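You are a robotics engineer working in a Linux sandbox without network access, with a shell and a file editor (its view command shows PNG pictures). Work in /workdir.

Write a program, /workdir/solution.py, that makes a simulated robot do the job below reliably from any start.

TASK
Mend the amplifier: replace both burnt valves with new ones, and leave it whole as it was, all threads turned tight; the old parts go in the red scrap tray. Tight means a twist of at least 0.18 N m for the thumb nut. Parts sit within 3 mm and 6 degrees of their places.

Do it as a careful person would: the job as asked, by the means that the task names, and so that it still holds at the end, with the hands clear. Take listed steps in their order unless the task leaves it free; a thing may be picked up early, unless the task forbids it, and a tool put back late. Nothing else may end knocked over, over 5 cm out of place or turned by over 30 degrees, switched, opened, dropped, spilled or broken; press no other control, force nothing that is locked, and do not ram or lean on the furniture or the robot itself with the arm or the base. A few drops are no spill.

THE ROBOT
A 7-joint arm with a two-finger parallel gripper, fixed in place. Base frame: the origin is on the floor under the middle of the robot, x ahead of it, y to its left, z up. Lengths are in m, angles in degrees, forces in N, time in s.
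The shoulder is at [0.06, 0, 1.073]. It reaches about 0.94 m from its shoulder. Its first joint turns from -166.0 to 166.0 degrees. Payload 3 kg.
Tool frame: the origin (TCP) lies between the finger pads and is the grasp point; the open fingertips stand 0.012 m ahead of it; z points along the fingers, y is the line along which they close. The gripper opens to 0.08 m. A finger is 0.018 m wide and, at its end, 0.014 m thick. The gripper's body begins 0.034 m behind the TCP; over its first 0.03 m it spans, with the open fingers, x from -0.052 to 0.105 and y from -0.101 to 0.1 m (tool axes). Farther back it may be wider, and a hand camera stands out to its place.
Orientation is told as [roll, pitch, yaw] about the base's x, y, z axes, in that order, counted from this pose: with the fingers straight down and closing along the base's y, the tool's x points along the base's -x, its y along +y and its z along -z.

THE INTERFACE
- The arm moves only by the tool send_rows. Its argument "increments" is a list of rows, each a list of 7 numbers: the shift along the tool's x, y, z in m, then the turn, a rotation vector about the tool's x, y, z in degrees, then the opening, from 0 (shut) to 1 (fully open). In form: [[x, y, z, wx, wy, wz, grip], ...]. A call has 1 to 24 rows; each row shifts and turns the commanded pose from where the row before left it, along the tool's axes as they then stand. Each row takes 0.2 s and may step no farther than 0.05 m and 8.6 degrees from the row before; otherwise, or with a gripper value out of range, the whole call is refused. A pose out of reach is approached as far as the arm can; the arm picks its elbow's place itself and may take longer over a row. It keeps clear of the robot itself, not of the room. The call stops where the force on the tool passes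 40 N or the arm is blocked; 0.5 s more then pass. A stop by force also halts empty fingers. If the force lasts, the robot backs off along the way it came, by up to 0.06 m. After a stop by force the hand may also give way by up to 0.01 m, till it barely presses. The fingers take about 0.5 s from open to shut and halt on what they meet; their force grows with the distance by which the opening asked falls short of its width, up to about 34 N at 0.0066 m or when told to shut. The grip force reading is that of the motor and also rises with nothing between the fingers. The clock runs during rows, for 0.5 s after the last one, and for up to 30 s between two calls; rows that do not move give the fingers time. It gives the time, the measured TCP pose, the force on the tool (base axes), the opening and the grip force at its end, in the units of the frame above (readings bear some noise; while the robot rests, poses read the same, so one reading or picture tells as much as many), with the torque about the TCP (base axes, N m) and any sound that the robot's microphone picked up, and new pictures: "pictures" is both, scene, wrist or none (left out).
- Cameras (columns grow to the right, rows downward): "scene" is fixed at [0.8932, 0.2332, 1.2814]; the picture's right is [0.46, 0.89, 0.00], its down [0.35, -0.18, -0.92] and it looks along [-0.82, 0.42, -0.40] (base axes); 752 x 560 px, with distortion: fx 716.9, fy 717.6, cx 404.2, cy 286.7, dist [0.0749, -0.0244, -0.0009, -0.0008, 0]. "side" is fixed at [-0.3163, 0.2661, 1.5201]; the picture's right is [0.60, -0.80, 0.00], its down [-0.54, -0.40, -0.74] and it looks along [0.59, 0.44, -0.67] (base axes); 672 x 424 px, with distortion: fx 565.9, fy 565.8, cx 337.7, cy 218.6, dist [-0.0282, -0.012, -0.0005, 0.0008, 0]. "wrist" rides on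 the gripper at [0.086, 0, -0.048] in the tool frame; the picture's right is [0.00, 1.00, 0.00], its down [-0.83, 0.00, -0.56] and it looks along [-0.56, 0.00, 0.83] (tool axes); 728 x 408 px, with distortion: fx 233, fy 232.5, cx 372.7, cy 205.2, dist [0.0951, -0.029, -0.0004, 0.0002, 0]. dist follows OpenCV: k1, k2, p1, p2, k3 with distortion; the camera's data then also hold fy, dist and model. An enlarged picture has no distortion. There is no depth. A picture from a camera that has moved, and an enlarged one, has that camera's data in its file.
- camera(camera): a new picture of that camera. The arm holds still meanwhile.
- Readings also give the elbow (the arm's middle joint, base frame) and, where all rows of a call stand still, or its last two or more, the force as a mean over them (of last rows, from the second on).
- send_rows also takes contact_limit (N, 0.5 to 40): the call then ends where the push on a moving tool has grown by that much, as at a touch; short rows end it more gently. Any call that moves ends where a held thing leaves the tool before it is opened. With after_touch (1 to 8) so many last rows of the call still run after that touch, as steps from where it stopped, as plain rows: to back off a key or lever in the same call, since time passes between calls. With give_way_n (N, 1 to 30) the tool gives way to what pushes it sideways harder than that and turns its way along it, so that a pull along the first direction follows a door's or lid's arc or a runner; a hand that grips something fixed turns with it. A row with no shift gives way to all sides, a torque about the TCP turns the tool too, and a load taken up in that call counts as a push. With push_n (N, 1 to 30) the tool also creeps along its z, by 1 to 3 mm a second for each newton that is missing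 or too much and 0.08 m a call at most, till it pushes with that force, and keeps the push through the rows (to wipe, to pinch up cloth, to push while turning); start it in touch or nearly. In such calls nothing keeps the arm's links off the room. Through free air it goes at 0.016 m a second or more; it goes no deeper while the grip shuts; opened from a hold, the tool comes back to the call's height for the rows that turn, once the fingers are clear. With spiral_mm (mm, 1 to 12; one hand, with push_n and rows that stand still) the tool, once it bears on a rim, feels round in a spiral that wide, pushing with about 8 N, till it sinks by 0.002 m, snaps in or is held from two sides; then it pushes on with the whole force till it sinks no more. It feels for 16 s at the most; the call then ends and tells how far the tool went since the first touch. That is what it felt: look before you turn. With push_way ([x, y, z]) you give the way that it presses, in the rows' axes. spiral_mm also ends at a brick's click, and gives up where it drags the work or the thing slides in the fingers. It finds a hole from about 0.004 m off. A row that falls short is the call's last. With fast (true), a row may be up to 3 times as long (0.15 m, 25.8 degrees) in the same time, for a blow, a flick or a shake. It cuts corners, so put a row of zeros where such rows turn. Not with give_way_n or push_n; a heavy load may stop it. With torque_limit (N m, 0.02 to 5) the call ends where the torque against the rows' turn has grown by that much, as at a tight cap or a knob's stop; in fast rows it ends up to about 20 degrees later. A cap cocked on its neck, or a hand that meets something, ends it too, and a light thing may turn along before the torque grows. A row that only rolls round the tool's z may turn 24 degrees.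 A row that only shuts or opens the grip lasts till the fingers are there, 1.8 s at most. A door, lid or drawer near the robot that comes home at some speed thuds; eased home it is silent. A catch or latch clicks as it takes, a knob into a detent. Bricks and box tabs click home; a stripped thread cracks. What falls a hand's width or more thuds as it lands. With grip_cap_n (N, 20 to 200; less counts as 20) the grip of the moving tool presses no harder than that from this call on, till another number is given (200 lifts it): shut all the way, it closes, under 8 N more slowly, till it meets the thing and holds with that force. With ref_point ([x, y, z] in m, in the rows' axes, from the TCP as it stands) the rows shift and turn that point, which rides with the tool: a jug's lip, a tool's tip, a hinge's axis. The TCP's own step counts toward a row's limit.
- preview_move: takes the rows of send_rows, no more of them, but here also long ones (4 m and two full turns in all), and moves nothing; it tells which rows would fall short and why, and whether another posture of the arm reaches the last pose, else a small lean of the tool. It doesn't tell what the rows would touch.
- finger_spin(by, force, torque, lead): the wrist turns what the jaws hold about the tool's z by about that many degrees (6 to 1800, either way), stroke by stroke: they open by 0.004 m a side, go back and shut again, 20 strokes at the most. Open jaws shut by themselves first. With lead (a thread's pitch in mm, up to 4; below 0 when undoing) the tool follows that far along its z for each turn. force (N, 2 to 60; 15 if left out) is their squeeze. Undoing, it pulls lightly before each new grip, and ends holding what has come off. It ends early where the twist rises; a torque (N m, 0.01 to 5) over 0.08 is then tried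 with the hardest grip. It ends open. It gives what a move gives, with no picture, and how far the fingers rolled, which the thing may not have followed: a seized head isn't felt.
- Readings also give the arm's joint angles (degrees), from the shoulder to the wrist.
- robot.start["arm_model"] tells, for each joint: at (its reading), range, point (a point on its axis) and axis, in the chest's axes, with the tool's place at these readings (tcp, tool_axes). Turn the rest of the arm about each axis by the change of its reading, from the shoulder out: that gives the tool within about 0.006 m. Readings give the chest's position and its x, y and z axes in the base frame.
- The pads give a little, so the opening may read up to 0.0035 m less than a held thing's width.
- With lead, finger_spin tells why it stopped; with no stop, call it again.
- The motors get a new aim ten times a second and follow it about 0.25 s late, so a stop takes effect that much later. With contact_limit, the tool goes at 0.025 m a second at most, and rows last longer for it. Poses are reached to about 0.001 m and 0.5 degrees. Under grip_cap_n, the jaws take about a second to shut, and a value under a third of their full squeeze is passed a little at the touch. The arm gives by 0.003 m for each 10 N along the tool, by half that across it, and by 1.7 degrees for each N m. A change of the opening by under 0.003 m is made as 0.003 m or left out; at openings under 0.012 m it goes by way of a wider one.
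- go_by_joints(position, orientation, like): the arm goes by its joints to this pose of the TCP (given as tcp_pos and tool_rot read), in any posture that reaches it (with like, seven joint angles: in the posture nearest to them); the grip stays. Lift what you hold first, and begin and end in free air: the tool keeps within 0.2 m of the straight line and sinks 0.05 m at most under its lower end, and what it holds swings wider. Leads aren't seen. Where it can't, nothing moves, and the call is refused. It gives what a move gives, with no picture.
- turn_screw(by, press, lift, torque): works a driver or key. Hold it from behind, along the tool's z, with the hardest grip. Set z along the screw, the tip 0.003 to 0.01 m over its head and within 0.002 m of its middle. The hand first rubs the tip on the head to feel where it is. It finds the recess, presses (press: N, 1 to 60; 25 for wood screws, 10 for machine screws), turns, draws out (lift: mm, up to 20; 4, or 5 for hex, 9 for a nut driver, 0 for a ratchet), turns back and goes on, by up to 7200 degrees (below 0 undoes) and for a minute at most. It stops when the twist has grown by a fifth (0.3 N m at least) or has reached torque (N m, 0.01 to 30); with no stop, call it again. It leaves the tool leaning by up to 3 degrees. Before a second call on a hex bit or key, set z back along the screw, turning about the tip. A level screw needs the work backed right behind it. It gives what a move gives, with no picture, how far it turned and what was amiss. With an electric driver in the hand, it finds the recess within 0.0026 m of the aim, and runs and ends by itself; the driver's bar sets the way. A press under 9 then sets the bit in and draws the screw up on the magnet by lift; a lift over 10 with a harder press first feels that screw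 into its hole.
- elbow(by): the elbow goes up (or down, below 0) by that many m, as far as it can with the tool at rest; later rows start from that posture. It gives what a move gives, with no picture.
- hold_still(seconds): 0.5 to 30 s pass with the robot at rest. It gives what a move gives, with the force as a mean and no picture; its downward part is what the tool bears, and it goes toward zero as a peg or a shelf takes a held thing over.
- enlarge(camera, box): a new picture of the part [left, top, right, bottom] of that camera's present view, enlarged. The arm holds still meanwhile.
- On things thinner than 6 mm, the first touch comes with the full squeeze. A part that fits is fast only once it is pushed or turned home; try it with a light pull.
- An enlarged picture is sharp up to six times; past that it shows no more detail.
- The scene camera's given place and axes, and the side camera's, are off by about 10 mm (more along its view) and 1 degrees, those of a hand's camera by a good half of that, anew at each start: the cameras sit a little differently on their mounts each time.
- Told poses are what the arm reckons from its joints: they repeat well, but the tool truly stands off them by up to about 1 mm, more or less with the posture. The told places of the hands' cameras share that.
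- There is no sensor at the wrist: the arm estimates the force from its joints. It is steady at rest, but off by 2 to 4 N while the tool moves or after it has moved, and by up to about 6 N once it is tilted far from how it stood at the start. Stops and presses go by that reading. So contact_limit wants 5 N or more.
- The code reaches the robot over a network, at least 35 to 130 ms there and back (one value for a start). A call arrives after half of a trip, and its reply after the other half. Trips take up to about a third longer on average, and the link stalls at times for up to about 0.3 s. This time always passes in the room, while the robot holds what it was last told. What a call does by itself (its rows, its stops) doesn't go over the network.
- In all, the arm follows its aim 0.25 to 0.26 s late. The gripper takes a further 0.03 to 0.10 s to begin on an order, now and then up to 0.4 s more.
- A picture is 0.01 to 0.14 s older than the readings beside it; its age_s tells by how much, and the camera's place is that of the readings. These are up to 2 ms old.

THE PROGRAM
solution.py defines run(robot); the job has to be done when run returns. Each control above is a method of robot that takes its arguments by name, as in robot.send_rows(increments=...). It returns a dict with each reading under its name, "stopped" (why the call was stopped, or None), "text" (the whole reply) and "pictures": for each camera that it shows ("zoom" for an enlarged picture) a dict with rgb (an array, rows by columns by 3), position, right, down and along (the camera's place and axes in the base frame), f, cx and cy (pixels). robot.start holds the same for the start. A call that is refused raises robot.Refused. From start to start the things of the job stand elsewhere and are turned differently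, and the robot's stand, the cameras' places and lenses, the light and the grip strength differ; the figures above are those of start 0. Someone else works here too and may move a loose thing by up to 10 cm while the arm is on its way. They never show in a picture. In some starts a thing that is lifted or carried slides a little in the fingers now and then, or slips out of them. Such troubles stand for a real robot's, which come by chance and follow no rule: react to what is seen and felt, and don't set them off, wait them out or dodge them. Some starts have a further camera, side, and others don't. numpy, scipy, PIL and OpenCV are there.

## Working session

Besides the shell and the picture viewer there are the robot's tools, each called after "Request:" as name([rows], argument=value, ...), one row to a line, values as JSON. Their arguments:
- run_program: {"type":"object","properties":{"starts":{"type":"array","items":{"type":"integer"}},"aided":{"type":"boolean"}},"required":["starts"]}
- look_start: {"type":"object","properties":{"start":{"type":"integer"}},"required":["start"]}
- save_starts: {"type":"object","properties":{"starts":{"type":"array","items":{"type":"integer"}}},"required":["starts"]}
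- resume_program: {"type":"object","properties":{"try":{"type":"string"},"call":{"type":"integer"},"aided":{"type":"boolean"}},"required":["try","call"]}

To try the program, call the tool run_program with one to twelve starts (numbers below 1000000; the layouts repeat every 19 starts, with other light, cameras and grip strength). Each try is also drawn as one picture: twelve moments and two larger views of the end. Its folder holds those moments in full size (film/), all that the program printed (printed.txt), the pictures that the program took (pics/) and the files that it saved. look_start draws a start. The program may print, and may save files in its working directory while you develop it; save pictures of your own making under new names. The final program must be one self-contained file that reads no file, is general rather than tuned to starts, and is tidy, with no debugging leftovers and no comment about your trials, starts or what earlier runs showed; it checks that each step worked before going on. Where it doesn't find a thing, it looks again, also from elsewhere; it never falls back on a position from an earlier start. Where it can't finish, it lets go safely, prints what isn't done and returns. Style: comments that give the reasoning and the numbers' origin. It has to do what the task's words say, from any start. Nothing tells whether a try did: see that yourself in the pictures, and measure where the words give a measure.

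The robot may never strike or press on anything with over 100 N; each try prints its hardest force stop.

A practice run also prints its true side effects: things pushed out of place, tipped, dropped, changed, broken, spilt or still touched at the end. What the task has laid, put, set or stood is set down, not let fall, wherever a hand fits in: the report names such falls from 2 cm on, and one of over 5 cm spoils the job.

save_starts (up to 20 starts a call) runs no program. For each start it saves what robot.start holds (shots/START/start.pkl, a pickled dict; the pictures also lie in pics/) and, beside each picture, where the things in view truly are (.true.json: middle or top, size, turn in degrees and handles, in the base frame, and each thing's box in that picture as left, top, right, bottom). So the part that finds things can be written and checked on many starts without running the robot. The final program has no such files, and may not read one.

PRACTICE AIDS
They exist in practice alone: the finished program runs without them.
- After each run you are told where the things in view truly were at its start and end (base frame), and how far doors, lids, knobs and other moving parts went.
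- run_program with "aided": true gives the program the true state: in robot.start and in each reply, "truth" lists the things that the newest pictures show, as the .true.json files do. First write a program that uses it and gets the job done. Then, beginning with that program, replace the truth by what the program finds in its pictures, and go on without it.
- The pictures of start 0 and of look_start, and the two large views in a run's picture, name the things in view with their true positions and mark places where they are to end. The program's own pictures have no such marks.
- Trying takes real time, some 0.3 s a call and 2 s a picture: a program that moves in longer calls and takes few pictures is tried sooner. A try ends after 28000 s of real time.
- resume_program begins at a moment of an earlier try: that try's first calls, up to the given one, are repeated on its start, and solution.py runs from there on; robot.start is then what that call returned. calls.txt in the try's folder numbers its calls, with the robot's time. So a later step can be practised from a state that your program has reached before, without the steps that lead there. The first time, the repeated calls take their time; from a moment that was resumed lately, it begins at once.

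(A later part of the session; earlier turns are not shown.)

```bash
cd /workdir/dev; cat p30_vision.py p40_things.py
```

```text
# ---------------------------------------------------------------------------------------------
# Seeing: colour classes and templates find a thing, its edges in several views then measure it.
# ---------------------------------------------------------------------------------------------

class View:
    """A picture. mount is the camera's error (shift and turn in its own axes), shared by reference."""

    def __init__(self, picture, mount=None):
        self.picture = picture
        self.rgb = picture["rgb"].astype(np.float32)
        axes = np.stack([picture["right"], picture["down"], picture["along"]], 1)
        self.told = np.array(picture["position"], float), Rotation.from_matrix(axes).as_matrix()
        self.mount = np.zeros(6) if mount is None else mount
        self.f = np.array([picture["f"], picture.get("fy", picture["f"])])
        self.centre = np.array([picture["cx"], picture["cy"]])
        self.dist = picture.get("dist")
        self.open = np.ones(self.rgb.shape[:2], np.uint8)

    def without(self, bodies, border):
        """The same view, blind where these convex bodies (sets of points) and a border round them are."""
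        view = copy.copy(self)
        view.open = self.open.copy()
        for body in bodies:
            hull = cv2.convexHull(self.project(body).astype(np.int32))
            cv2.fillConvexPoly(view.open, hull, 0)
            cv2.polylines(view.open, [hull], True, 0, int(1 + 2 * border * self.scale(body.mean(0))))
        return view

    def pose(self, extra=0.0):
        error = self.mount + extra
        return chain(self.told, (error[:3], from_rotvec(error[3:])))

    def project(self, points, extra=0.0):
        p = local(self.pose(extra), points)
        xy = np.clip(p[..., :2] / np.maximum(p[..., 2:], 1e-3), -4, 4)
        if self.dist is not None:
            k1, k2, p1, p2, k3 = self.dist
            x, y = xy[..., 0], xy[..., 1]
            r2 = np.minimum(x * x + y * y, 3.3)         # the lens model holds only inside the picture
            xy = xy * (1 + k1 * r2 + k2 * r2 ** 2 + k3 * r2 ** 3)[..., None] + np.stack(
                [2 * p1 * x * y + p2 * (r2 + 2 * x * x), p1 * (r2 + 2 * y * y) + 2 * p2 * x * y], -1)
        return self.centre + self.f * xy

    def scale(self, point):
        """Pixels to the metre at a point's distance."""
        return self.f[0] / max(local(self.pose(), point)[2], 0.03)

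    def hit(self, pixel, z):
        """Where a pixel's ray meets the level z."""
        xy = (np.asarray(pixel, float) - self.centre) / self.f
        if self.dist is not None:
            xy = cv2.undistortPoints(xy.reshape(1, 1, 2), np.eye(3), np.array(self.dist))[0, 0]
        eye, axes = self.pose()
        ray = axes @ [*xy, 1.0]
        return eye + ray * (z - eye[2]) / min(ray[2], -1e-3)

    def read(self, pixels, image=None):
        """Colours at a 2-d array of pixels, and whether the scene is in view there."""
        u, v = pixels.astype(np.float32).transpose(2, 0, 1)
        image = self.rgb if image is None else image
        return (cv2.remap(image, u, v, cv2.INTER_LINEAR, borderMode=cv2.BORDER_REPLICATE),
                cv2.remap(self.open, u, v, cv2.INTER_NEAREST) > 0)

    def read_plane(self, points):
        """Like read, for a grid of points; smoothed to the grid's spacing to take out the grain."""
        pixels = self.project(points)
        spacing = np.median(np.linalg.norm(np.diff(pixels, axis=1), axis=-1))
        return self.read(pixels, cv2.GaussianBlur(self.rgb, (0, 0), max(0.5, 0.4 * spacing)))

    def sees(self, points, solids, margin=-0.0005):
        """Whether the line of sight to each point misses the solids."""
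        toward = unit(self.pose()[0] - points)
        steps = np.concatenate([np.arange(0.003, 0.04, 0.003), np.arange(0.04, 0.16, 0.008)])
        return nearest(solids, points[:, None] + steps[:, None] * toward[:, None]).min(1) > margin


def plane(pose, x_range, y_range, z, cell):
    """A level grid of points in a pose's frame; rows run along its y, columns along its x."""
    x, y = np.meshgrid(np.arange(*x_range, cell), np.arange(*y_range, cell))
    return place(pose, np.stack([x, y, np.full_like(x, z)], -1))


def ramp(value, zero, one):
    return np.clip((value - zero) / (one - zero), 0, 1).astype(np.float32)


class Colours:
    """Soft colour classes. They rest on ratios of the channels, which the light hardly changes.

    Typical (log red/green, log green/blue): grey (0, 0), bench wood (0.21, 0.32), the bar
    (0.35, 0.2), brass (0.19, 0.64), the tray (0.76, 0.07); a camera's cast shifts them by 0.06.
    """

    def __init__(self, rgb, seen=True):
        logs = np.log(rgb + 8.0)
        rg, gb = logs[..., 0] - logs[..., 1], logs[..., 1] - logs[..., 2]
        warmth, hue, self.light = rg + gb, rg - gb, logs.mean(-1)
        woody = seen & (warmth > 0.25) & (warmth < 0.8) & (hue > -0.28) & (hue < 0.0)
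        wood_warmth, wood_hue, self.wood_light = (
            np.median(v[woody]) if woody.sum() > 50 else default
            for v, default in ((warmth, 0.53), (hue, -0.11), (self.light, np.median(self.light))))
        self.seen = seen
        hue, warmth = hue - wood_hue, warmth / wood_warmth
        self.red = ramp(hue, 0.35, 0.55) * ramp(gb, 0.4, 0.3) * seen
        self.brown = ramp(hue, 0.08, 0.18) * ramp(hue, 0.6, 0.45) * ramp(warmth, 0.3, 0.5) * ramp(warmth, 2.1, 1.7) * seen
        self.brass = ramp(hue, -0.06, -0.18) * ramp(warmth, 0.45, 0.65) * seen
        self.wood = ramp(warmth, 0.45, 0.7) * ramp(np.abs(hue), 0.26, 0.16) * ramp(warmth, 2.0, 1.7) * seen
        self.grey = ramp(np.abs(warmth), 0.75, 0.45) * seen
        self.dark = ramp(self.light - self.wood_light, -0.35, -0.8) * seen
        self.pale = self.grey * ramp(self.light - self.wood_light, -0.2, 0.1)


def search(points, cell, radius, score, yaws, count=1, apart=0.02):
    """The best places of a pattern on a grid, as (score, point, yaw against the grid's x).

    score(mean, yaw) rates all places at once; mean(image, shape) averages an image over the part of
    the pattern for which shape(x, y) is true.
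    """
    n = int(radius / cell)
    x, y = np.meshgrid(np.arange(-n, n + 1) * cell, np.arange(-n, n + 1) * cell)
    best, best_yaw = np.full(points.shape[:2], -np.inf), np.zeros(points.shape[:2])
    for yaw in yaws:
        c, s = direction(yaw)[:2]

        def mean(image, shape):
            kernel = shape(c * x + s * y, c * y - s * x).astype(np.float32)
            return cv2.filter2D(np.float32(image), -1, kernel / kernel.sum(), borderType=cv2.BORDER_CONSTANT)

        rated = score(mean, yaw)
        best_yaw[rated > best] = yaw
        best = np.maximum(best, rated)
    best[:n], best[-n:], best[:, :n], best[:, -n:] = [-np.inf] * 4      # the pattern juts out there
    found = []
    for _ in range(count):
        at = np.unravel_index(np.argmax(best), best.shape)
        found.append((best[at], points[at], best_yaw[at]))
        best[np.linalg.norm(points - points[at], axis=-1) < apart] = -np.inf
    return found


def within(x0, x1, y0, y1):
    return lambda x, y: (x >= x0) & (x <= x1) & (y >= y0) & (y <= y1)


def around(r0, r1, x0=0.0):
    return lambda x, y: (np.hypot(x - x0, y) >= r0) & (np.hypot(x - x0, y) <= r1)


# How the inside of an outline differs from its surroundings, in the logarithms of red, green and
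# blue (None: in any way). Those whose weights sum to zero are blind to shadows.
DARKER, GREYER = np.array([-0.5, -0.5, -0.5]), np.array([-2.0, 0.0, 2.0])
REDDER, YELLOWER = np.array([1.0, -1.0, 0.0]), np.array([0.5, 0.8, -0.6])


def trace(view, pose, outlines, solids, spacing, extra=0.0):
    """The parts of a thing's outlines that a view shows, one outline at a time.

    Yields points (thing's frame), their pixels, the outward normals there, and the contrast.
    """
    for loop, contrast, *keep in outlines(local(pose, view.pose(extra)[0])):
        points = subdivide(loop, spacing)
        pixels = view.project(place(pose, points), extra)
        tangent = unit(np.roll(pixels, -1, 0) - np.roll(pixels, 1, 0))
        normal = tangent[:, ::-1] * [1, -1] * np.sign(cv2.contourArea(np.float32(pixels), True))
        use = np.sum(tangent * np.roll(tangent, 1, 0), 1) > 0.9         # corners have no normal
        use &= keep[0](points) if keep else True
        use &= view.read(pixels[None])[1][0] & view.sees(place(pose, points), solids)
        if use.any():
            yield points[use], pixels[use], normal[use], contrast


def hunt(views, outlines, pose, spread, solids, skin=None, floor=0.0):
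    """Try many poses round a rough one, ever closer, for the most contrast across the outlines.

    With skin, only poses are tried in which these points of the thing rest on the level floor.
    """
    draws = np.random.default_rng(0).normal(size=(1500, 6))
    spread = np.array(spread, float)
    for width, shrink in ((0.003, 1.0), (0.002, 0.5), (0.001, 0.25), (0.0005, 0.1)):
        tries = np.vstack([np.zeros(6), draws * spread * shrink])
        p, R = pose[0] + tries[:, :3], from_rotvec(tries[:, 3:]) @ pose[1]
        if skin is not None:
            p[:, 2] = floor - (R[:, 2] @ skin.T).min(1)
        score = np.zeros(len(tries))
        for view in views:
            size = max(1.0, width * view.scale(pose[0]))
            image = np.log(cv2.GaussianBlur(view.rgb, (0, 0), size / 2) + 20)
            for points, _, normal, contrast in trace(view, pose, outlines, solids, 0.003):
                pixels = view.project(p[:, None] + points @ R.transpose(0, 2, 1))
                (inside, seen), (outside, also) = (view.read(pixels + k * normal, image) for k in (-size, size))
                step = np.linalg.norm(inside - outside, axis=2) if contrast is None else (inside - outside) @ contrast
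                score += np.where(seen & also, np.clip(step, -0.3, 0.8), 0.2).sum(1)
        pose = p[np.argmax(score)], R[np.argmax(score)]
    return pose


def find_edges(view, pose, outlines, reach, solids, extra):
    """Look across a thing's outlines for the picture's edges, up to reach to either side.

    Returns the outlines' points (thing's frame), their normals and edges (pixels), and weights.
    """
    scale = view.scale(pose[0])
    half = max(3.0, reach * scale)
    offsets = np.linspace(-half, half, 2 * int(min(half * 2, 20)) + 1)
    image = np.log(cv2.GaussianBlur(view.rgb, (0, 0), max(0.8, half / 12)) + 20)
    columns = [(np.zeros((0, 3)), np.zeros((0, 2)), np.zeros((0, 2)), np.zeros(0))]
    for points, pixels, normal, contrast in trace(view, pose, outlines, solids, max(0.0012, 4 / scale), extra):
        colours, seen = view.read(pixels[:, None] + offsets[:, None] * normal[:, None], image)
        inward = -np.gradient(colours, offsets, axis=1)
        strength = np.linalg.norm(inward, axis=2) if contrast is None else inward @ contrast
        peak = np.where((strength[:, 1:-1] >= strength[:, :-2]) & (strength[:, 1:-1] > strength[:, 2:]),
                        (strength * np.exp(-0.7 * (offsets / half) ** 2))[:, 1:-1], 0)
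        at = peak.argmax(1) + 1
        a, b, c = (strength[np.arange(len(at)), at + k] for k in (-1, 0, 1))
        fraction = np.clip(0.5 * (a - c) / np.minimum(a - 2 * b + c, -1e-6), -1, 1)
        edge = pixels + (offsets[at] + fraction * (offsets[1] - offsets[0]))[:, None] * normal
        # An edge counts fully from a step of about a fifth of the local brightness on.
        weight = ramp(peak.max(1) * max(1.2, half / 12) * 2.5, 0.03, 0.2)
        columns.append([column[seen.all(1)] for column in (points, normal, edge, weight)])
    return [np.concatenate(column) for column in zip(*columns)]


def fit(views, outlines, pose, spread, reaches, solids=(), calibrate=False):
    """Move a thing's pose till its outlines lie on the edges in all views.

    spread says how far the pose may be off (shift along and turn about the base's axes). Each
    view may shift by 0.3 mm and 0.05 degrees of its own, for the arm's posture errors; with
    calibrate, the hand camera's mount error (6 mm, 0.6 degrees by the data sheet) is solved too.
    Returns the pose and the share of the outlines that found their edge.
    """
    mount = [0.006] * 3 + [0.6] * 3 if calibrate else [1e-7] * 6
    own = [slice(12 + 6 * k, 18 + 6 * k) for k in range(len(views))]
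    x, first, share = np.zeros(own[-1].stop), pose, 0.0
    for reach in reaches:
        # While the mount is still unknown, each view has to find its edges by itself.
        slack = reach if calibrate and reach > 0.002 else 0.0003
        sigma = np.concatenate([spread, mount] + [[slack] * 3 + [0.05] * 3] * len(views))
        edges = [find_edges(view, pose, outlines, reach, solids, x[6:12] + x[part])
                 for view, part in zip(views, own)]
        for tolerance in np.geomspace(reach, reach / 5, 5):
            normal_matrix, gradient = np.eye(len(x)), x / sigma
            good, total = 0.0, 0
            for view, part, (points, normal, edge, weight) in zip(views, own, edges):
                camera, world = view.pose(x[6:12] + x[part]), place(pose, points)
                seen = local(camera, world)
                miss = np.sum((view.project(world, x[6:12] + x[part]) - edge) * normal, 1) * seen[:, 2] / view.f[0]
                slope = np.column_stack([normal, -np.sum(normal * seen[:, :2], 1) / seen[:, 2]])
                pull = slope @ camera[1].T
                J = np.zeros((len(points), len(x)))
                J[:, :6] = np.hstack([pull, np.radians(np.cross(world - pose[0], pull))])
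                J[:, 6:12] = J[:, part] = np.hstack([-slope, np.radians(np.cross(slope, seen))])
                J *= sigma
                # Neighbouring points share their errors, so each counts as a loose measurement.
                w = weight / (1 + (miss / tolerance) ** 2) ** 2 / max(0.0005, 2 * tolerance) ** 2
                normal_matrix += J.T @ (w[:, None] * J)
                gradient += J.T @ (w * miss)
                good += np.sum(np.sqrt(weight) * (np.abs(miss) < np.maximum(0.0005, seen[:, 2] / view.f[0])))
                total += len(points)
            x -= sigma * np.linalg.solve(normal_matrix, gradient)
            pose, share = (first[0] + x[:3], from_rotvec(x[3:6]) @ first[1]), good / max(total, 30)
    if calibrate:
        views[0].mount += x[6:12]
    return pose, share


# ---------------------------------------------------------------------------------------------
# The things of the job, each in a frame of its own. Sizes were measured in enlarged pictures.
# ---------------------------------------------------------------------------------------------

BENCH_GUESS = 0.74      # the usual height of a workbench; the pictures then measure it
ORIGIN = np.zeros(3), np.eye(3)

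# Amplifier: origin on the bench under the stud, x along the bar, y away from the front panel.
DECK, SOCKET_TOP, POST_TOP, STUD_TOP = 0.054, 0.060, 0.130, 0.150
SOCKET_X = (-0.038, 0.038)
DECK_FRONT, DECK_BACK, DECK_HALF = -0.038, 0.122, 0.150
ARROW_TIP, ARROW_BASE, ARROW_HALF, ARROW_TOP = -0.0187, -0.0276, 0.005, 0.0546
# Bar and nut: origin in the middle of the underside.
BAR_HALF, BAR_THICKNESS, BAR_HOLE = (0.056, 0.016), 0.008, 0.0102
NUT_RADIUS, NUT_HEIGHT, NUT_NECK, NUT_FACE = 0.013, 0.015, 0.005, 0.0124
# Valve: origin in the underside of its base, z toward the dome, x toward the white mark.
BASE_RADIUS, BASE_HEIGHT, GLASS_RADIUS, VALVE_TOP = 0.016, 0.020, 0.0143, 0.072
PINS_RADIUS, PINS_LENGTH, SPIGOT_LENGTH = 0.010, 0.011, 0.014
DOME_CENTRE = VALVE_TOP - GLASS_RADIUS
# Holder and tray: origin in the middle of the underside, x along the long side.
HOLDER_HALF, HOLDER_HEIGHT, HOLDER_HOLE, HOLE_X = (0.065, 0.028), 0.024, 0.011, (-0.034, 0.034)
TRAY_HALF, TRAY_HEIGHT, TRAY_FLOOR, TRAY_WALL = (0.085, 0.0625), 0.032, 0.004, 0.004
# Instruction card: origin at the right end of its foot, leaning back along y.
CARD_WIDTH, CARD_LENGTH, CARD_LEAN = 0.42, 0.30, 20.0
CLUTTER_HEIGHT = 0.040      # taken for other things on the bench; guitar parts stand up to 35 mm


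def lifted(pose, z, x=0.0):
    return place(pose, [x, 0.0, z]), pose[1]


def amp_solids(pose):
    return [box(pose, [-DECK_HALF, DECK_FRONT, 0], [DECK_HALF, DECK_BACK, DECK]),
            box(pose, [-0.125, -0.056, 0.010], [0.045, DECK_FRONT, 0.040]),         # knobs
            box(pose, [-0.135, 0.055, DECK], [-0.065, 0.115, 0.112]),               # transformers
            box(pose, [0.058, 0.052, DECK], [0.138, 0.120, 0.122]),
            box(pose, [-0.042, 0.072, DECK], [0.042, 0.106, 0.112]),                # the two cans
            cylinder(pose, 0.0052, DECK, POST_TOP), cylinder(pose, 0.0025, DECK, STUD_TOP),
            *[cylinder(pose, BASE_RADIUS, DECK, SOCKET_TOP, x) for x in SOCKET_X]]


def bar_solids(pose):
    return [box(pose, [-BAR_HALF[0], -BAR_HALF[1], 0], [*BAR_HALF, BAR_THICKNESS])]


def nut_solids(pose):
    return [cylinder(pose, NUT_RADIUS, NUT_NECK, NUT_HEIGHT), cylinder(pose, 0.008, 0, NUT_NECK)]


def valve_solids(pose):
    return [cylinder(pose, BASE_RADIUS, 0, BASE_HEIGHT), capsule(pose, GLASS_RADIUS, BASE_HEIGHT, DOME_CENTRE),
            cylinder(pose, PINS_RADIUS, -SPIGOT_LENGTH, 0)]


def holder_solids(pose):
    return [box(pose, [-HOLDER_HALF[0], -HOLDER_HALF[1], 0], [*HOLDER_HALF, HOLDER_HEIGHT])]


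def tray_solids(pose):
    x, y = TRAY_HALF
    outside = box(pose, [-x, -y, 0], [x, y, TRAY_HEIGHT])
    inside = box(pose, [TRAY_WALL - x, TRAY_WALL - y, TRAY_FLOOR], [x - TRAY_WALL, y - TRAY_WALL, 1.0])
    return [lambda points: np.maximum(outside(points), -inside(points))]


def card_face(pose):
    return pose[0], pose[1] @ rot_x(-CARD_LEAN)


def card_solids(pose):
    return [box(card_face(pose), [-CARD_WIDTH, 0, -0.01], [0, 0.15, CARD_LENGTH])]


SOLIDS = dict(amp=amp_solids, bar=bar_solids, nut=nut_solids, old=valve_solids, new=valve_solids,
              holder=holder_solids, tray=tray_solids, card=card_solids)


def kind(name):
    return name.split()[0]


def prism(loop, height):
    return np.vstack([loop, loop + height * UP])


VALVE_SKIN = np.vstack([ring(r, z, count=12) for r, z in (
    (0.004, -SPIGOT_LENGTH), (PINS_RADIUS, -PINS_LENGTH), (BASE_RADIUS, 0), (BASE_RADIUS, 0.01),
    (BASE_RADIUS, BASE_HEIGHT), (GLASS_RADIUS, 0.033), (GLASS_RADIUS, 0.045), (GLASS_RADIUS, DOME_CENTRE),
    (0.010, VALVE_TOP - 0.004), (0.003, VALVE_TOP))])
SKINS = dict(old=VALVE_SKIN, new=VALVE_SKIN, nut=prism(ring(NUT_RADIUS, 0, count=12), NUT_HEIGHT),
             bar=prism(subdivide(rounded_rectangle(*BAR_HALF, 0.002, 0), 0.008), BAR_THICKNESS),
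             holder=prism(subdivide(rounded_rectangle(*HOLDER_HALF, 0.001, 0), 0.008), HOLDER_HEIGHT))


def deck_outlines(eye):
    arrows = [(np.array([[x, ARROW_TIP, ARROW_TOP], [x - ARROW_HALF, ARROW_BASE, ARROW_TOP],
                         [x + ARROW_HALF, ARROW_BASE, ARROW_TOP]]), REDDER) for x in SOCKET_X]
    deck = rounded_rectangle(DECK_HALF, (DECK_BACK - DECK_FRONT) / 2, 0.001, DECK) + [0, (DECK_BACK + DECK_FRONT) / 2, 0]
    return arrows + [(deck, None, lambda p: p[:, 1] < 0.04)]


def bar_outlines(eye):
    body = prism(rounded_rectangle(*BAR_HALF, 0.006, 0.0), BAR_THICKNESS)

    def near_rim(x):        # the far rim has the hole's own brown wall beside it, and no contrast
        return lambda p: np.sum((p - [x, 0, 0])[:, :2] * unit(eye - [x, 0, 0])[:2], 1) > -0.001

    return [(silhouette(body, eye), None)] + [(ring(BAR_HOLE, BAR_THICKNESS, x), None, near_rim(x)) for x in SOCKET_X]


def nut_outlines(eye):
    return [(ring(NUT_FACE, NUT_HEIGHT), YELLOWER), (ring(0.0032, NUT_HEIGHT), -YELLOWER)]


def whole_amp_outlines(eye):
    """The amplifier with its bar and nut on."""
    outlines = deck_outlines(eye)
    for part, z in ((bar_outlines, POST_TOP), (nut_outlines, POST_TOP + BAR_THICKNESS)):
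        for loop, contrast, *keep in part(eye - z * UP):
            outlines.append((loop + z * UP, contrast, *keep))
    return outlines


def assembled_solids(pose):
    valves = [valve_solids(lifted(pose, SOCKET_TOP, x)) for x in SOCKET_X]
    return (amp_solids(pose) + valves[0] + valves[1] + bar_solids(lifted(pose, POST_TOP))
            + nut_solids(lifted(pose, POST_TOP + BAR_THICKNESS)))


def valve_outlines(eye):
    """The black base and spigot. The glass hardly shows, and its dome is a mirror."""
    base = silhouette(prism(ring(BASE_RADIUS, 0.0), BASE_HEIGHT), eye)
    spigot = silhouette(np.vstack([ring(0.004, 0.0), ring(0.004, 0.002 - SPIGOT_LENGTH),
                                   ring(0.002, -SPIGOT_LENGTH)]), eye)
    return [(base, DARKER), (spigot, DARKER, lambda p: (p[:, 2] < -0.007) & (eye[2] < 0.04))]


def holder_outlines(eye):
    top = rounded_rectangle(*HOLDER_HALF, 0.0005, HOLDER_HEIGHT)
    return [(top, None)] + [(ring(HOLDER_HOLE, HOLDER_HEIGHT, x), DARKER) for x in HOLE_X]


def tray_outlines(eye):
    return [(silhouette(prism(rounded_rectangle(*TRAY_HALF, 0.012, 0.0), TRAY_HEIGHT), eye), REDDER)]


def card_outlines(eye):
    corners = [[0, 0, 0], [0, 0, CARD_LENGTH], [-CARD_WIDTH, 0, CARD_LENGTH], [-CARD_WIDTH, 0, 0]]
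    return [(place(card_face(ORIGIN), corners), GREYER, lambda p: p[:, 2] < 0.05)]


def frame_round(half_x, half_y, gap, width):
    inner = within(-half_x - gap, half_x + gap, -half_y - gap, half_y + gap)
    outer = within(-half_x - gap - width, half_x + gap + width, -half_y - gap - width, half_y + gap + width)
    return lambda x, y: outer(x, y) & ~inner(x, y)


def bar_pattern(colours):
    """A brown strip with a hole at either end."""
    def holes(x, y):
        return np.hypot(np.abs(x) - SOCKET_X[1], y) < 0.007

    def body(x, y):
        return (within(-0.053, 0.053, -0.014, 0.014)(x, y) & (np.hypot(x, y) > 0.018)
                & (np.hypot(np.abs(x) - SOCKET_X[1], y) > 0.011))

    rim = frame_round(*BAR_HALF, 0.006, 0.008)
    return lambda mean, yaw: mean(colours.brown, body) - mean(colours.brown, rim) - mean(colours.brown, holes) / 2


def nut_pattern(colours):
    return lambda mean, yaw: mean(colours.brass, around(0.004, 0.011)) - mean(colours.brass, around(0.018, 0.026))


def tray_pattern(colours):
    inside, rim = frame_round(*TRAY_HALF, -0.016, 0.014), frame_round(*TRAY_HALF, 0.003, 0.014)
    return lambda mean, yaw: mean(colours.red, inside) - mean(colours.red, rim)


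def valve_pattern(colours):
    """A lying valve: a black base and a darkish core, with little of the kind round them."""
    stuff = (1 - colours.wood) * (1 - colours.red) * (1 - colours.pale) * colours.seen
    black = colours.grey * colours.dark
    rim = frame_round(0.040, BASE_RADIUS, 0.005, 0.008)

    def score(mean, yaw):
        body = np.minimum(mean(black, within(0.002, 0.018, -0.012, 0.012)), mean(stuff, within(0.022, 0.064, -0.008, 0.008)))
        return body - mean(stuff, lambda x, y: rim(x - 0.030, y))
    return score


def holder_pattern(colours):
    """Wood on wood: it shows by its straight edges and its two holes, dark or with a valve in them."""
    gy, gx = np.gradient(cv2.GaussianBlur(colours.light, (0, 0), 0.7))
    strength, normal = ramp(np.hypot(gx, gy), 0.015, 0.06) * colours.seen, np.arctan2(gy, gx)
    light = np.clip(colours.light - colours.wood_light, -0.7, 0.3)
    x1, y1 = HOLDER_HALF

    def score(mean, yaw):
        ends = strength * np.cos(2 * (normal - np.radians(yaw)))
        edges = (mean(ends, lambda x, y: within(x1 - 0.002, x1 + 0.002, -y1, y1)(np.abs(x), y))
                 - 2 * mean(ends, lambda x, y: within(-x1, x1, y1 - 0.002, y1 + 0.002)(x, np.abs(y)))) / 3
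        holes = [mean(light, around(0.014, 0.020, x)) - mean(light, around(0, 0.009, x)) for x in HOLE_X]
        return (edges + sum(np.clip(hole, 0, 0.4) for hole in holes)) * mean(colours.wood, within(-x1, x1, -y1, y1))
    return score


def card_pattern(colours):
    """The right end of its foot: white behind, bench in front and beside."""
    white = colours.grey * (1 - colours.dark)
    return lambda mean, yaw: (np.minimum(mean(white, within(-0.06, -0.002, 0.002, 0.012)), mean(white, within(-0.012, -0.002, 0.002, 0.03)))
                              - mean(white, within(-0.06, 0.0, -0.014, -0.002)) - mean(white, within(0.004, 0.024, -0.01, 0.012)))


LYING = rot_y(90.0)     # a valve on its side, dome toward x
# For each kind: pattern, its height over the thing's foot, its radius, the yaws to try, outlines.
LOOKS = dict(bar=(bar_pattern, BAR_THICKNESS, 0.08, range(0, 180, 6), bar_outlines),
             nut=(nut_pattern, NUT_HEIGHT, 0.03, [0], nut_outlines),
             tray=(tray_pattern, TRAY_HEIGHT, 0.135, range(0, 180, 5), tray_outlines),
             holder=(holder_pattern, HOLDER_HEIGHT, 0.076, range(0, 180, 3), holder_outlines),
             card=(card_pattern, 0.0, 0.065, range(-9, 10, 3), card_outlines),
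             new=(valve_pattern, BASE_RADIUS, 0.09, range(0, 360, 8), valve_outlines),
             old=(valve_pattern, BASE_RADIUS, 0.09, range(0, 360, 8), valve_outlines))


def spot(sort, view, ground, half, solids=(), count=1):
    """Likely poses of a kind of thing that rests on the level pose ground, within half of its origin."""
    pattern, height, radius, yaws, _ = LOOKS[sort]
    cell = 0.002 if sort != "tray" else 0.003
    reach_x, reach_y = np.broadcast_to(half, 2) + radius
    points = plane(ground, (-reach_x, reach_x), (-reach_y, reach_y), height, cell)
    rgb, seen = view.read_plane(points)
    if solids:
        coarse = points[::3, ::3]
        visible = view.sees(coarse.reshape(-1, 3) + 0.002 * UP, solids).reshape(coarse.shape[:2])
        seen &= np.kron(visible, np.ones((3, 3), bool))[:seen.shape[0], :seen.shape[1]]
    found = []
    for score, point, yaw in search(points, cell, radius, pattern(Colours(rgb, seen)), yaws, count):
        R = ground[1] @ rot_z(yaw)
        found.append((score, (point, R @ LYING) if sort in ("new", "old") else (point - height * UP, R)))
    return found


def spot_tray(view):
    """Rough place of the largest red patch that is as large as the tray, or None."""
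    red = cv2.morphologyEx(np.uint8(Colours(cv2.blur(view.rgb, (3, 3)), view.open > 0).red > 0.5),
                           cv2.MORPH_OPEN, np.ones((3, 3), np.uint8))
    count, _, stats, centres = cv2.connectedComponentsWithStats(red)
    for k in sorted(range(1, count), key=lambda k: -stats[k, cv2.CC_STAT_AREA]):
        point = view.hit(centres[k], BENCH_GUESS + TRAY_HEIGHT / 2)
        area = stats[k, cv2.CC_STAT_AREA] * (local(view.pose(), point)[2] / view.f[0]) ** 2
        if 0.002 < area < 0.05 and np.hypot(*point[:2]) < 1.1:
            return point
    return None


def spot_amp(view, near, shoulder):
    """Rough pose of the amplifier, from the bar on top of it; its front faces the robot."""
    score, (p, R) = spot("bar", view, (near * [1, 1, 0] + (BENCH_GUESS + POST_TOP) * UP, np.eye(3)), 0.47)[0]
    if score < 0.55:
        return None
    return p - POST_TOP * UP, R if R[:, 1] @ (p - shoulder) > 0 else R @ rot_z(180)


def clutter_solid(views, ground, solids):
    """All that is neither bare bench nor hidden by a known thing, as a solid 40 mm high."""
    cell, corner = 0.005, np.array([-0.40, -0.45])
    points = plane(ground, (corner[0], 0.75), (corner[1], 0.35), 0.0, cell)
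    bare, hidden, covered = (np.zeros(points.shape[:2], bool) for _ in range(3))
    for view in views:
        colours = Colours(*view.read_plane(points))
        visible = view.sees(points.reshape(-1, 3), solids, margin=0.005).reshape(bare.shape)
        bare |= visible & (colours.wood > 0.5)
        covered |= visible & colours.seen
        hidden |= ~visible
    taken = ndimage.binary_opening(~bare & (covered | ~hidden), np.ones((2, 2)))
    taken |= ndimage.binary_closing(taken, np.ones((5, 5)))
    apart = cell * (ndimage.distance_transform_edt(~taken) - ndimage.distance_transform_edt(taken)
                    + taken - 0.5)

    def distance(points):
        p = local(ground, points)
        at = np.moveaxis((p[..., 1::-1] - corner[::-1]) / cell, -1, 0)
        beside = ndimage.map_coordinates(apart, at, order=1, mode="nearest")
        return overshoot(np.stack([beside, p[..., 2] - CLUTTER_HEIGHT], -1))
    return distance
```

```bash
cd /workdir/dev; cat lib.py tape.py e8.py mk19.py t12.py util.py t11.py
```

```text
import glob
exec(''.join(open(f).read() for f in sorted(glob.glob('/workdir/dev/p[0-8][0-9]_*.py'))))
import util, pickle, time, sys
def read_tape(path):
    import pickle
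    out=[]
    with open(glob.glob(f'/workdir/runs/{path}*/tape.pkl')[0],'rb') as f:
        while True:
            try: out.append(pickle.load(f))
            except EOFError: return out
def tool_pose(r): return np.array(r['tcp_pos']),Rotation.from_euler('xyz',r['tool_rot'],degrees=True).as_matrix()@FINGERS_DOWN
def tape_views(tape,mount):
    out={}
    for n,(name,k,r) in enumerate(tape):
        if n and 'tcp_pos' in r and name not in('camera','enlarge'): last=r
        if name in('camera','enlarge'):
            pic=list(r['pictures'].values())[0]
            out[n]=View(pic,mount).without(list(place(tool_pose(last),finger_points(last['opening']))),0.003)
    return out
def tape_truth(tape):
    out={}
    for name,k,r in tape:
        for t in r.get('truth') or []:
            out.setdefault(t['name'],[])
            if not any(u.get('centre')==t.get('centre') for u in out[t['name']]): out[t['name']].append({k:v for k,v in t.items() if k!='box'})
    return out
def overlay(view,pose,outlines,solids=(),reach=None,scale=1,im=None):
    if im is None:
        im=view.picture['rgb'].copy(); im[view.open==0]=im[view.open==0]//2+[0,0,60]
        im=cv2.resize(im,None,fx=scale,fy=scale,interpolation=cv2.INTER_CUBIC)
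    for loop,*_ in outlines(local(pose,view.pose()[0])):
        pts=place(pose,subdivide(loop,0.002)); pts=pts[view.sees(pts,solids)]
        for u,v in (view.project(pts)+0.5)*scale-0.5:
            if 0<=u<im.shape[1]-1 and 0<=v<im.shape[0]-1: im[int(round(v)),int(round(u))]=(0,255,255)
    if reach:
        p,n,e,w=find_edges(view,pose,outlines,reach,solids,0.0)
        for (u,v),ww in zip((e+0.5)*scale-0.5,w):
            if ww>0.2 and 0<=u<im.shape[1]-1 and 0<=v<im.shape[0]-1: im[int(round(v)),int(round(u))]=(0,255,0)
    return im
import os
def calibrated(run):
    tape=read_tape(run); mount=np.zeros(6); V=list(tape_views(tape,mount).values()); T=tape_truth(tape)
    b=T['retainer bar'][0]; true=(np.array(b['centre'])-0.134*UP,rot_z(b['yaw']))
    fn=f'/tmp/cal_{run}.pkl'
    if os.path.exists(fn): amp,m=pickle.load(open(fn,'rb')); mount+=m
    else:
        amp,share=fit(V[1:7],whole_amp_outlines,true,[0.02,0.02,0.02,0.03,0.03,5],[0.014,0.01,0.006,0.003,0.002,0.0015,0.001],assembled_solids(true),True)
        pickle.dump((amp,mount),open(fn,'wb'))
    return tape,V,T,amp
RUNS=['012_start%d'%i for i in (20,21,22,23,24,26,31,33,37)]+['011_start32']
def crop_overlay(view,pose,outlines,solids=(),half=0.06,W=360,centre=None,reach=None):
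    c=place(pose,[0,0,0.029]) if centre is None else centre
    s=W/2/(half*view.scale(c)); im=overlay(view,pose,outlines,solids,reach,scale=s)
    u,v=((view.project(c)+0.5)*s).astype(int); u=int(np.clip(u,0,im.shape[1]));v=int(np.clip(v,0,im.shape[0]))
    return np.pad(im,((W//2,W//2),(W//2,W//2),(0,0)))[v:v+W,u:u+W]
def layout(i,clutter=True):
    P=pickle.load(open('/workdir/dev/layouts.pkl','rb'))[i]
    class R: start=pickle.load(open(f'/workdir/shots/{i}/start.pkl','rb'))
    m=Mover(R); m.scene.poses=P; amp=P['amp']
    if clutter:
        m.scene.clutter=[box(amp,[0.418,-0.25,0],[1.0,0.14,0.04]),box(amp,[-1,-0.5,0],[-0.17,0.4,0.04]),box(amp,[-1,-1,0],[1,-0.22,0.04])]
    return m
def draw_scene(m,extra=(),xr=(-0.2,0.5),yr=(-0.25,0.22),cell=0.001,z=0.016,text=''):
    amp=m.scene.poses['amp']; pts=plane(amp,xr,yr,z,cell); im=np.full(pts.shape[:2]+(3,),235,np.uint8)
    for s in m.scene.clutter: im[s(pts)<0]=(170,170,200)
    col=dict(amp=(120,120,120),tray=(220,40,40),holder=(200,150,80),card=(200,200,150),new=(30,30,120),old=(100,60,0),bar=(120,60,40),nut=(220,200,0))
    for n,p in m.scene.poses.items():
        im[nearest(SOLIDS[kind(n)](p),pts)<0]=col[kind(n)]
        if kind(n) in('new','old'): im[nearest(SOLIDS[kind(n)](p),pts+0.05*UP)<0]=(0,160,255)
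    r=np.linalg.norm((pts-m.kin.shoulder)[...,:2],axis=-1); im[np.abs(r-0.80)<cell/2]=(0,180,0)
    for points,c in extra:
        for x,y,_ in local(amp,points): cv2.circle(im,(int((x-xr[0])/cell),int((y-yr[0])/cell)),1,c,-1)
    im=im[::-1].copy(); cv2.putText(im,text,(4,18),0,0.6,(0,0,0),2); return im

# ---- development harness (not part of the final program) ----
import pickle as _pk, time as _time, traceback as _tb
_SKIP=('time','tcp_pos','tool_rot','wrist_force','torque','opening','grasp_force','joint angles','elbow','chest position','chest axes','joints allow a turn about the tool\'s z of','mean force','stops so far','stopped','truth')
_LOGFILE='log.txt'
def say(*a):
    with open(_LOGFILE,'a') as f: print(*[np.round(x,4).tolist() if isinstance(x,(np.ndarray,np.floating,float)) else x for x in a],file=f)
def read_tape(path):
    out=[]
    with open(path,'rb') as f:
        while True:
            try: out.append(_pk.load(f))
            except EOFError: return out
class Tape:
    def __init__(self,robot,old=None,upto=0,out='tape.pkl'):
        self._r=robot; self._old=old; self._upto=upto; self.n=0; self._f=open(out,'wb') if out else None
        self.start=old[0][2] if old else robot.start
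        self.Refused=robot.Refused if robot else Exception
        self.last=self.start; self._dump(('start',{},self.start))
    def _dump(self,x):
        if self._f: _pk.dump(x,self._f); self._f.flush()
    def __getattr__(self,name):
        def call(**k):
            if name=='preview_move' and self._r: return self._r.preview_move(**k)
            self.n+=1
            if self.n<=self._upto:
                if self.n>=len(self._old): raise SystemExit('tape ended')
                n0,k0,r=self._old[self.n]
                if n0!=name: raise SystemExit(f'tape differs at {self.n}: {n0} vs {name}')
            else:
                try: r=getattr(self._r,name)(**k)
                except self.Refused as e:
                    say(self.n,name,'REFUSED',str(e)[:200]); self.n-=1; raise
            self._dump((name,k,r)); self.last=r
            a={x:(f'{len(v)}r' if x=='increments' else np.round(v,3).tolist() if not isinstance(v,str) else v) for x,v in k.items()}
            if name in('camera','enlarge'): say(f'#{self.n}',name,*a.values())
            else:
                extra=[l[:170] for l in r['text'].split('\n') if l.strip() and l.split(':')[0] not in _SKIP]
                say(f'#{self.n}',name[:6],*[f'{x[:7]}={v}' if x!='increments' else v for x,v in a.items()],'t%.0f'%r['time'],r['tcp_pos'],np.round(r['tool_rot']).astype(int).tolist(),'F',np.round(r['wrist_force']).astype(int).tolist(),'o',r['opening'],round(r['grasp_force']),'q',np.round(r['joint angles']).astype(int).tolist(),r['stopped'] or '',*extra)
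            return r
        return call
RESUME=None
_run=run
def run(robot):
    global TAPE
    TAPE=Tape(robot,read_tape(f'/workdir/runs/{RESUME[0]}/tape.pkl'),RESUME[1]) if RESUME else Tape(robot)
    try: _run(TAPE)
    except Exception:
        say(_tb.format_exc()); print(_tb.format_exc()[-600:])

def find_amp(m):
    sh=m.kin.shoulder
    trays=[spot_tray(View(p)) for n,p in m.robot.start['pictures'].items() if n!='wrist']
    trays=[t for t in trays if t is not None]
    tray=trays[0]
    az=m.kin.azimuth(tray)+15
    p=sh*[1,1,0]+0.45*direction(az)+1.15*UP
    m.travel(p,down(az))
    v=m.picture()
    tray=spot_tray(v)
    amp=spot_amp(v,tray,sh)
    return amp,tray
def run(robot):
    m=Mover(robot)
    amp,tray=find_amp(m)
    S=m.scene
    S.poses.update({'amp':amp,'bar':lifted(amp,POST_TOP),'nut':lifted(amp,POST_TOP+BAR_THICKNESS),'old 0':lifted(amp,SOCKET_TOP,SOCKET_X[0]),'old 1':lifted(amp,SOCKET_TOP,SOCKET_X[1]),
       'card':(place(amp,[0.42,0.14,0]),amp[1])})
    back=heading(amp[1][:,1]); front=back+180
    target=place(amp,[0,-0.005,0.10])
    views=[]
    for az,el,d,yaw,tilt in [(0,75,0.36,0,-20),(0,85,0.2,0,0),(-80,60,0.2,-80,0),(0,45,0.18,0,25),(80,60,0.2,80,0),(170,80,0.22,170,0)]:
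        lean=tilt*np.cross(-UP,direction(back+yaw))
        views.append(m.look(target,0.075,d,front+az,el,yaw=back+yaw,lean=lean))
    pose,share=fit(views,whole_amp_outlines,amp,[0.02,0.02,0.02,0.1,0.1,5],[0.012,0.006,0.003,0.0015,0.001],assembled_solids(amp),True)
    say(pose[0],rotvec(pose[1]),share,m.mount)
    for x,y,az,el,d,rad in [(0.29,-0.02,0,80,0.33,0.19),(0.29,0.06,0,75,0.22,0.11),(0.29,0.06,70,60,0.22,0.11),(0.29,0.06,-70,65,0.22,0.11),(0.0,-0.12,0,88,0.3,0.2)]:
        m.look(place(amp,[x,y,0.015]),rad,d,front+az,el)
from lib import *
L=[];ims=[]
for i in range(19):
    log=util.surv(i); T=util.things(log)
    b=T['retainer bar'][0]; amp=(np.array(b['centre'])-0.134*UP,rot_z(b['yaw']))
    P={'amp':amp}
    for k,n,h in (('tray','scrap tray',0.016),('holder','valve holder',0.012)):
        t=T[n][0]; P[k]=(np.array(t['centre'])-h*UP,rot_z(t['yaw']))
    t=T['leaflet'][0]; R=rot_z(t['yaw']); P['card']=(np.array(t['centre'])*[1,1,0]+R@[0.21,-0.075,0.74],R)
    mount=np.zeros(6); V=[View(l['pic'],mount).without(list(place((l['p'],l['R']),finger_points(0.08))),0.003) for l in log]
    hp,sh=fit([V[3]],holder_outlines,P['holder'],[1e-5]*6,[0.012,0.008,0.004,0.002,0.001],(),True)
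    for k,t in enumerate(T['power valve']):
        c=np.array(t['centre'])
        if t['tilt']<45: P[f'new {k}']=(c-0.029*UP,np.eye(3)); continue
        v=V[3] if np.linalg.norm(c-P['holder'][0])<0.15 else V[4]
        best=None
        for sc,pose in spot('new',v,(c*[1,1,0]+0.74*UP,amp[1]),0.045,(),3):
            pose=hunt([v],valve_outlines,pose,[0.006,0.006,0.003,2,2,8],(),VALVE_SKIN,0.74)
            pose,share=fit([v],valve_outlines,pose,[0.002,0.002,0.0007,1,1,3],[0.002,0.0015,0.001],holder_solids(P['holder']))
            e=np.linalg.norm((place(pose,[0,0,0.029])-c)[:2])
            if best is None or sc+share-e*30>best[0]: best=(sc+share-e*30,pose)
        R=rot_z(heading(best[1][1][:,2]))@rot_y(t['tilt']); P[f'new {k}']=(c-R@[0,0,0.029],R)
    P['old 0'],P['old 1']=[lifted(amp,SOCKET_TOP,x) for x in SOCKET_X]; P['bar']=lifted(amp,POST_TOP)
    L.append(P)
pickle.dump(L,open('/workdir/dev/layouts.pkl','wb'))
from lib import *
util.save('/workdir/pics/a.png',util.tile([draw_scene(layout(i),xr=(0.1,0.47),yr=(-0.1,0.2),cell=0.00125,text=str(i)) for i in range(19)],5))
import numpy as np, cv2, pickle, glob, json
from scipy.spatial.transform import Rotation as Rot
def Rz(a): return Rot.from_euler('z',a,degrees=True).as_matrix()
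def project(pic,P):
    P=np.asarray(P,float); d=P-pic['position']
    z=d@pic['along']; x=d@pic['right']/z; y=d@pic['down']/z
    if 'dist' in pic:
        k1,k2,p1,p2,k3=pic['dist']; r2=np.minimum(x*x+y*y,3.5)
        g=1+k1*r2+k2*r2**2+k3*r2**3
        x,y=x*g+2*p1*x*y+p2*(r2+2*x*x), y*g+p1*(r2+2*y*y)+2*p2*x*y
    return np.stack([pic['cx']+pic['f']*x,pic['cy']+pic.get('fy',pic['f'])*y],-1)
def rect(pic,O,A,xr,yr,z,res):
    xs=np.arange(xr[0],xr[1],res); ys=np.arange(yr[1],yr[0],-res)
    X,Y=np.meshgrid(xs,ys); P=O+np.stack([X,Y,0*X+z],-1)@A.T
    uv=project(pic,P).astype(np.float32)
    return cv2.remap(pic['rgb'],uv[...,0],uv[...,1],cv2.INTER_CUBIC)
def surv(i): return pickle.load(open(glob.glob(f'/workdir/runs/00[45]_start{i}/log.pkl')[0],'rb'))
def things(log):
    out={}
    for l in log:
        for t in l['truth'] or []:
            out.setdefault(t['name'],[])
            if not any(u.get('centre')==t.get('centre') for u in out[t['name']]): out[t['name']].append({k:v for k,v in t.items() if k!='box'})
    return out
def save(fn,rgb): cv2.imwrite(fn,rgb[...,::-1])
def tile(ims,cols):
    h=max(i.shape[0] for i in ims); w=max(i.shape[1] for i in ims)
    M=np.zeros((h*((len(ims)+cols-1)//cols),w*cols,3),np.uint8)
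    for k,im in enumerate(ims): M[(k//cols)*h:(k//cols)*h+im.shape[0],(k%cols)*w:(k%cols)*w+im.shape[1]]=im
    return M
def grid(im,xr,yr,res,st,col=(0,255,255)):
    im=im.copy(); ov=im.copy()
    for x in np.arange(np.ceil(xr[0]/st)*st,xr[1],st):
        u=int(round((x-xr[0])/res)); cv2.line(ov,(u,0),(u,4000),col,1); cv2.putText(im,str(int(round(x*1000))),(u+2,12),0,0.4,(0,0,255),1)
    for y in np.arange(np.ceil(yr[0]/st)*st,yr[1],st):
        v=int(round((yr[1]-y)/res)); cv2.line(ov,(0,v),(4000,v),col,1); cv2.putText(im,str(int(round(y*1000))),(2,v-2),0,0.4,(0,0,255),1)
    return cv2.addWeighted(im,0.7,ov,0.3,0)
def load(run): return pickle.load(open(glob.glob(f'/workdir/runs/{run}*/log.pkl')[0],'rb'))
from lib import *
data=pickle.load(open('/tmp/valves.pkl','rb')); C={r:calibrated(r) for r in RUNS}
def trial(name,out1,out2,mask,sp2=[0.002,0.002,0.0007,1,1,3],show=False):
    E=[];ims=[]
    for run,h,pose,tc,tilt in data:
        tape,V,T,amp=C[run]; views=V[7:11]; sol=holder_solids(h)
        if mask: views=[v.without([place(h,SKINS['holder'])],0.0005) for v in views]
        pose=hunt(views,out1,pose,[0.006,0.006,0.003,4,4,8],sol,VALVE_SKIN,amp[0][2])
        pose,share=fit(views,out2,pose,sp2,[0.002,0.0015,0.001],sol)
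        e=place(pose,[0,0,0.029])-tc; ax=pose[1][:,2]
        E.append([1000*e@unit(np.cross(UP,ax)),1000*e@ax,1000*e[2],90-np.degrees(np.arcsin(ax[2]))-tilt,share])
        ims.append(crop_overlay(C[run][1][8],pose,out2,sol,W=250))
    E=np.array(E); print(name,'rms',np.round(np.sqrt((E**2).mean(0)),2),'mean',np.round(E.mean(0),2),'\n  lat',np.round(E[:,0],1).tolist(),'\n  share',np.round(E[:,4],2).tolist())
    if show: util.save('/workdir/pics/a.png',util.tile(ims,6))
def sub(idx,con=None): return lambda eye:[(o[0],o[1] if con is None else con,*o[2:]) for k,o in enumerate(valve_outlines(eye)) if k in idx]
if __name__=='__main__':
    trial('base blacker',sub([0,1]),sub([0,1]),False)
    trial('base darker',sub([0,1],DARKER),sub([0,1],DARKER),False)
    trial('base blacker mask',sub([0,1]),sub([0,1]),True)
    trial('base darker mask',sub([0,1],DARKER),sub([0,1],DARKER),True,show=True)
```

```bash
cd /workdir/dev; python3 t12.py; ls /workdir/runs /workdir/start0 /workdir/start0/pics
```

```text
/workdir/runs:
002_start12
003_start13
004_start0
004_start1
004_start2
004_start3
004_start4
004_start5
004_start6
004_start7
004_start8
004_start9
005_start10
005_start11
005_start12
005_start13
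005_start14
005_start15
005_start16
005_start17
005_start18
006_start13
007_start13
008_start12
009_start13
010_start13
011_start19
011_start32
012_start19
012_start20
012_start21
012_start22
012_start23
012_start24
012_start26
012_start31
012_start33
012_start37

/workdir/start0:
pics

/workdir/start0/pics:
000_scene.json
000_scene.png
000_side.json
000_side.png
000_wrist.json
000_wrist.png
```

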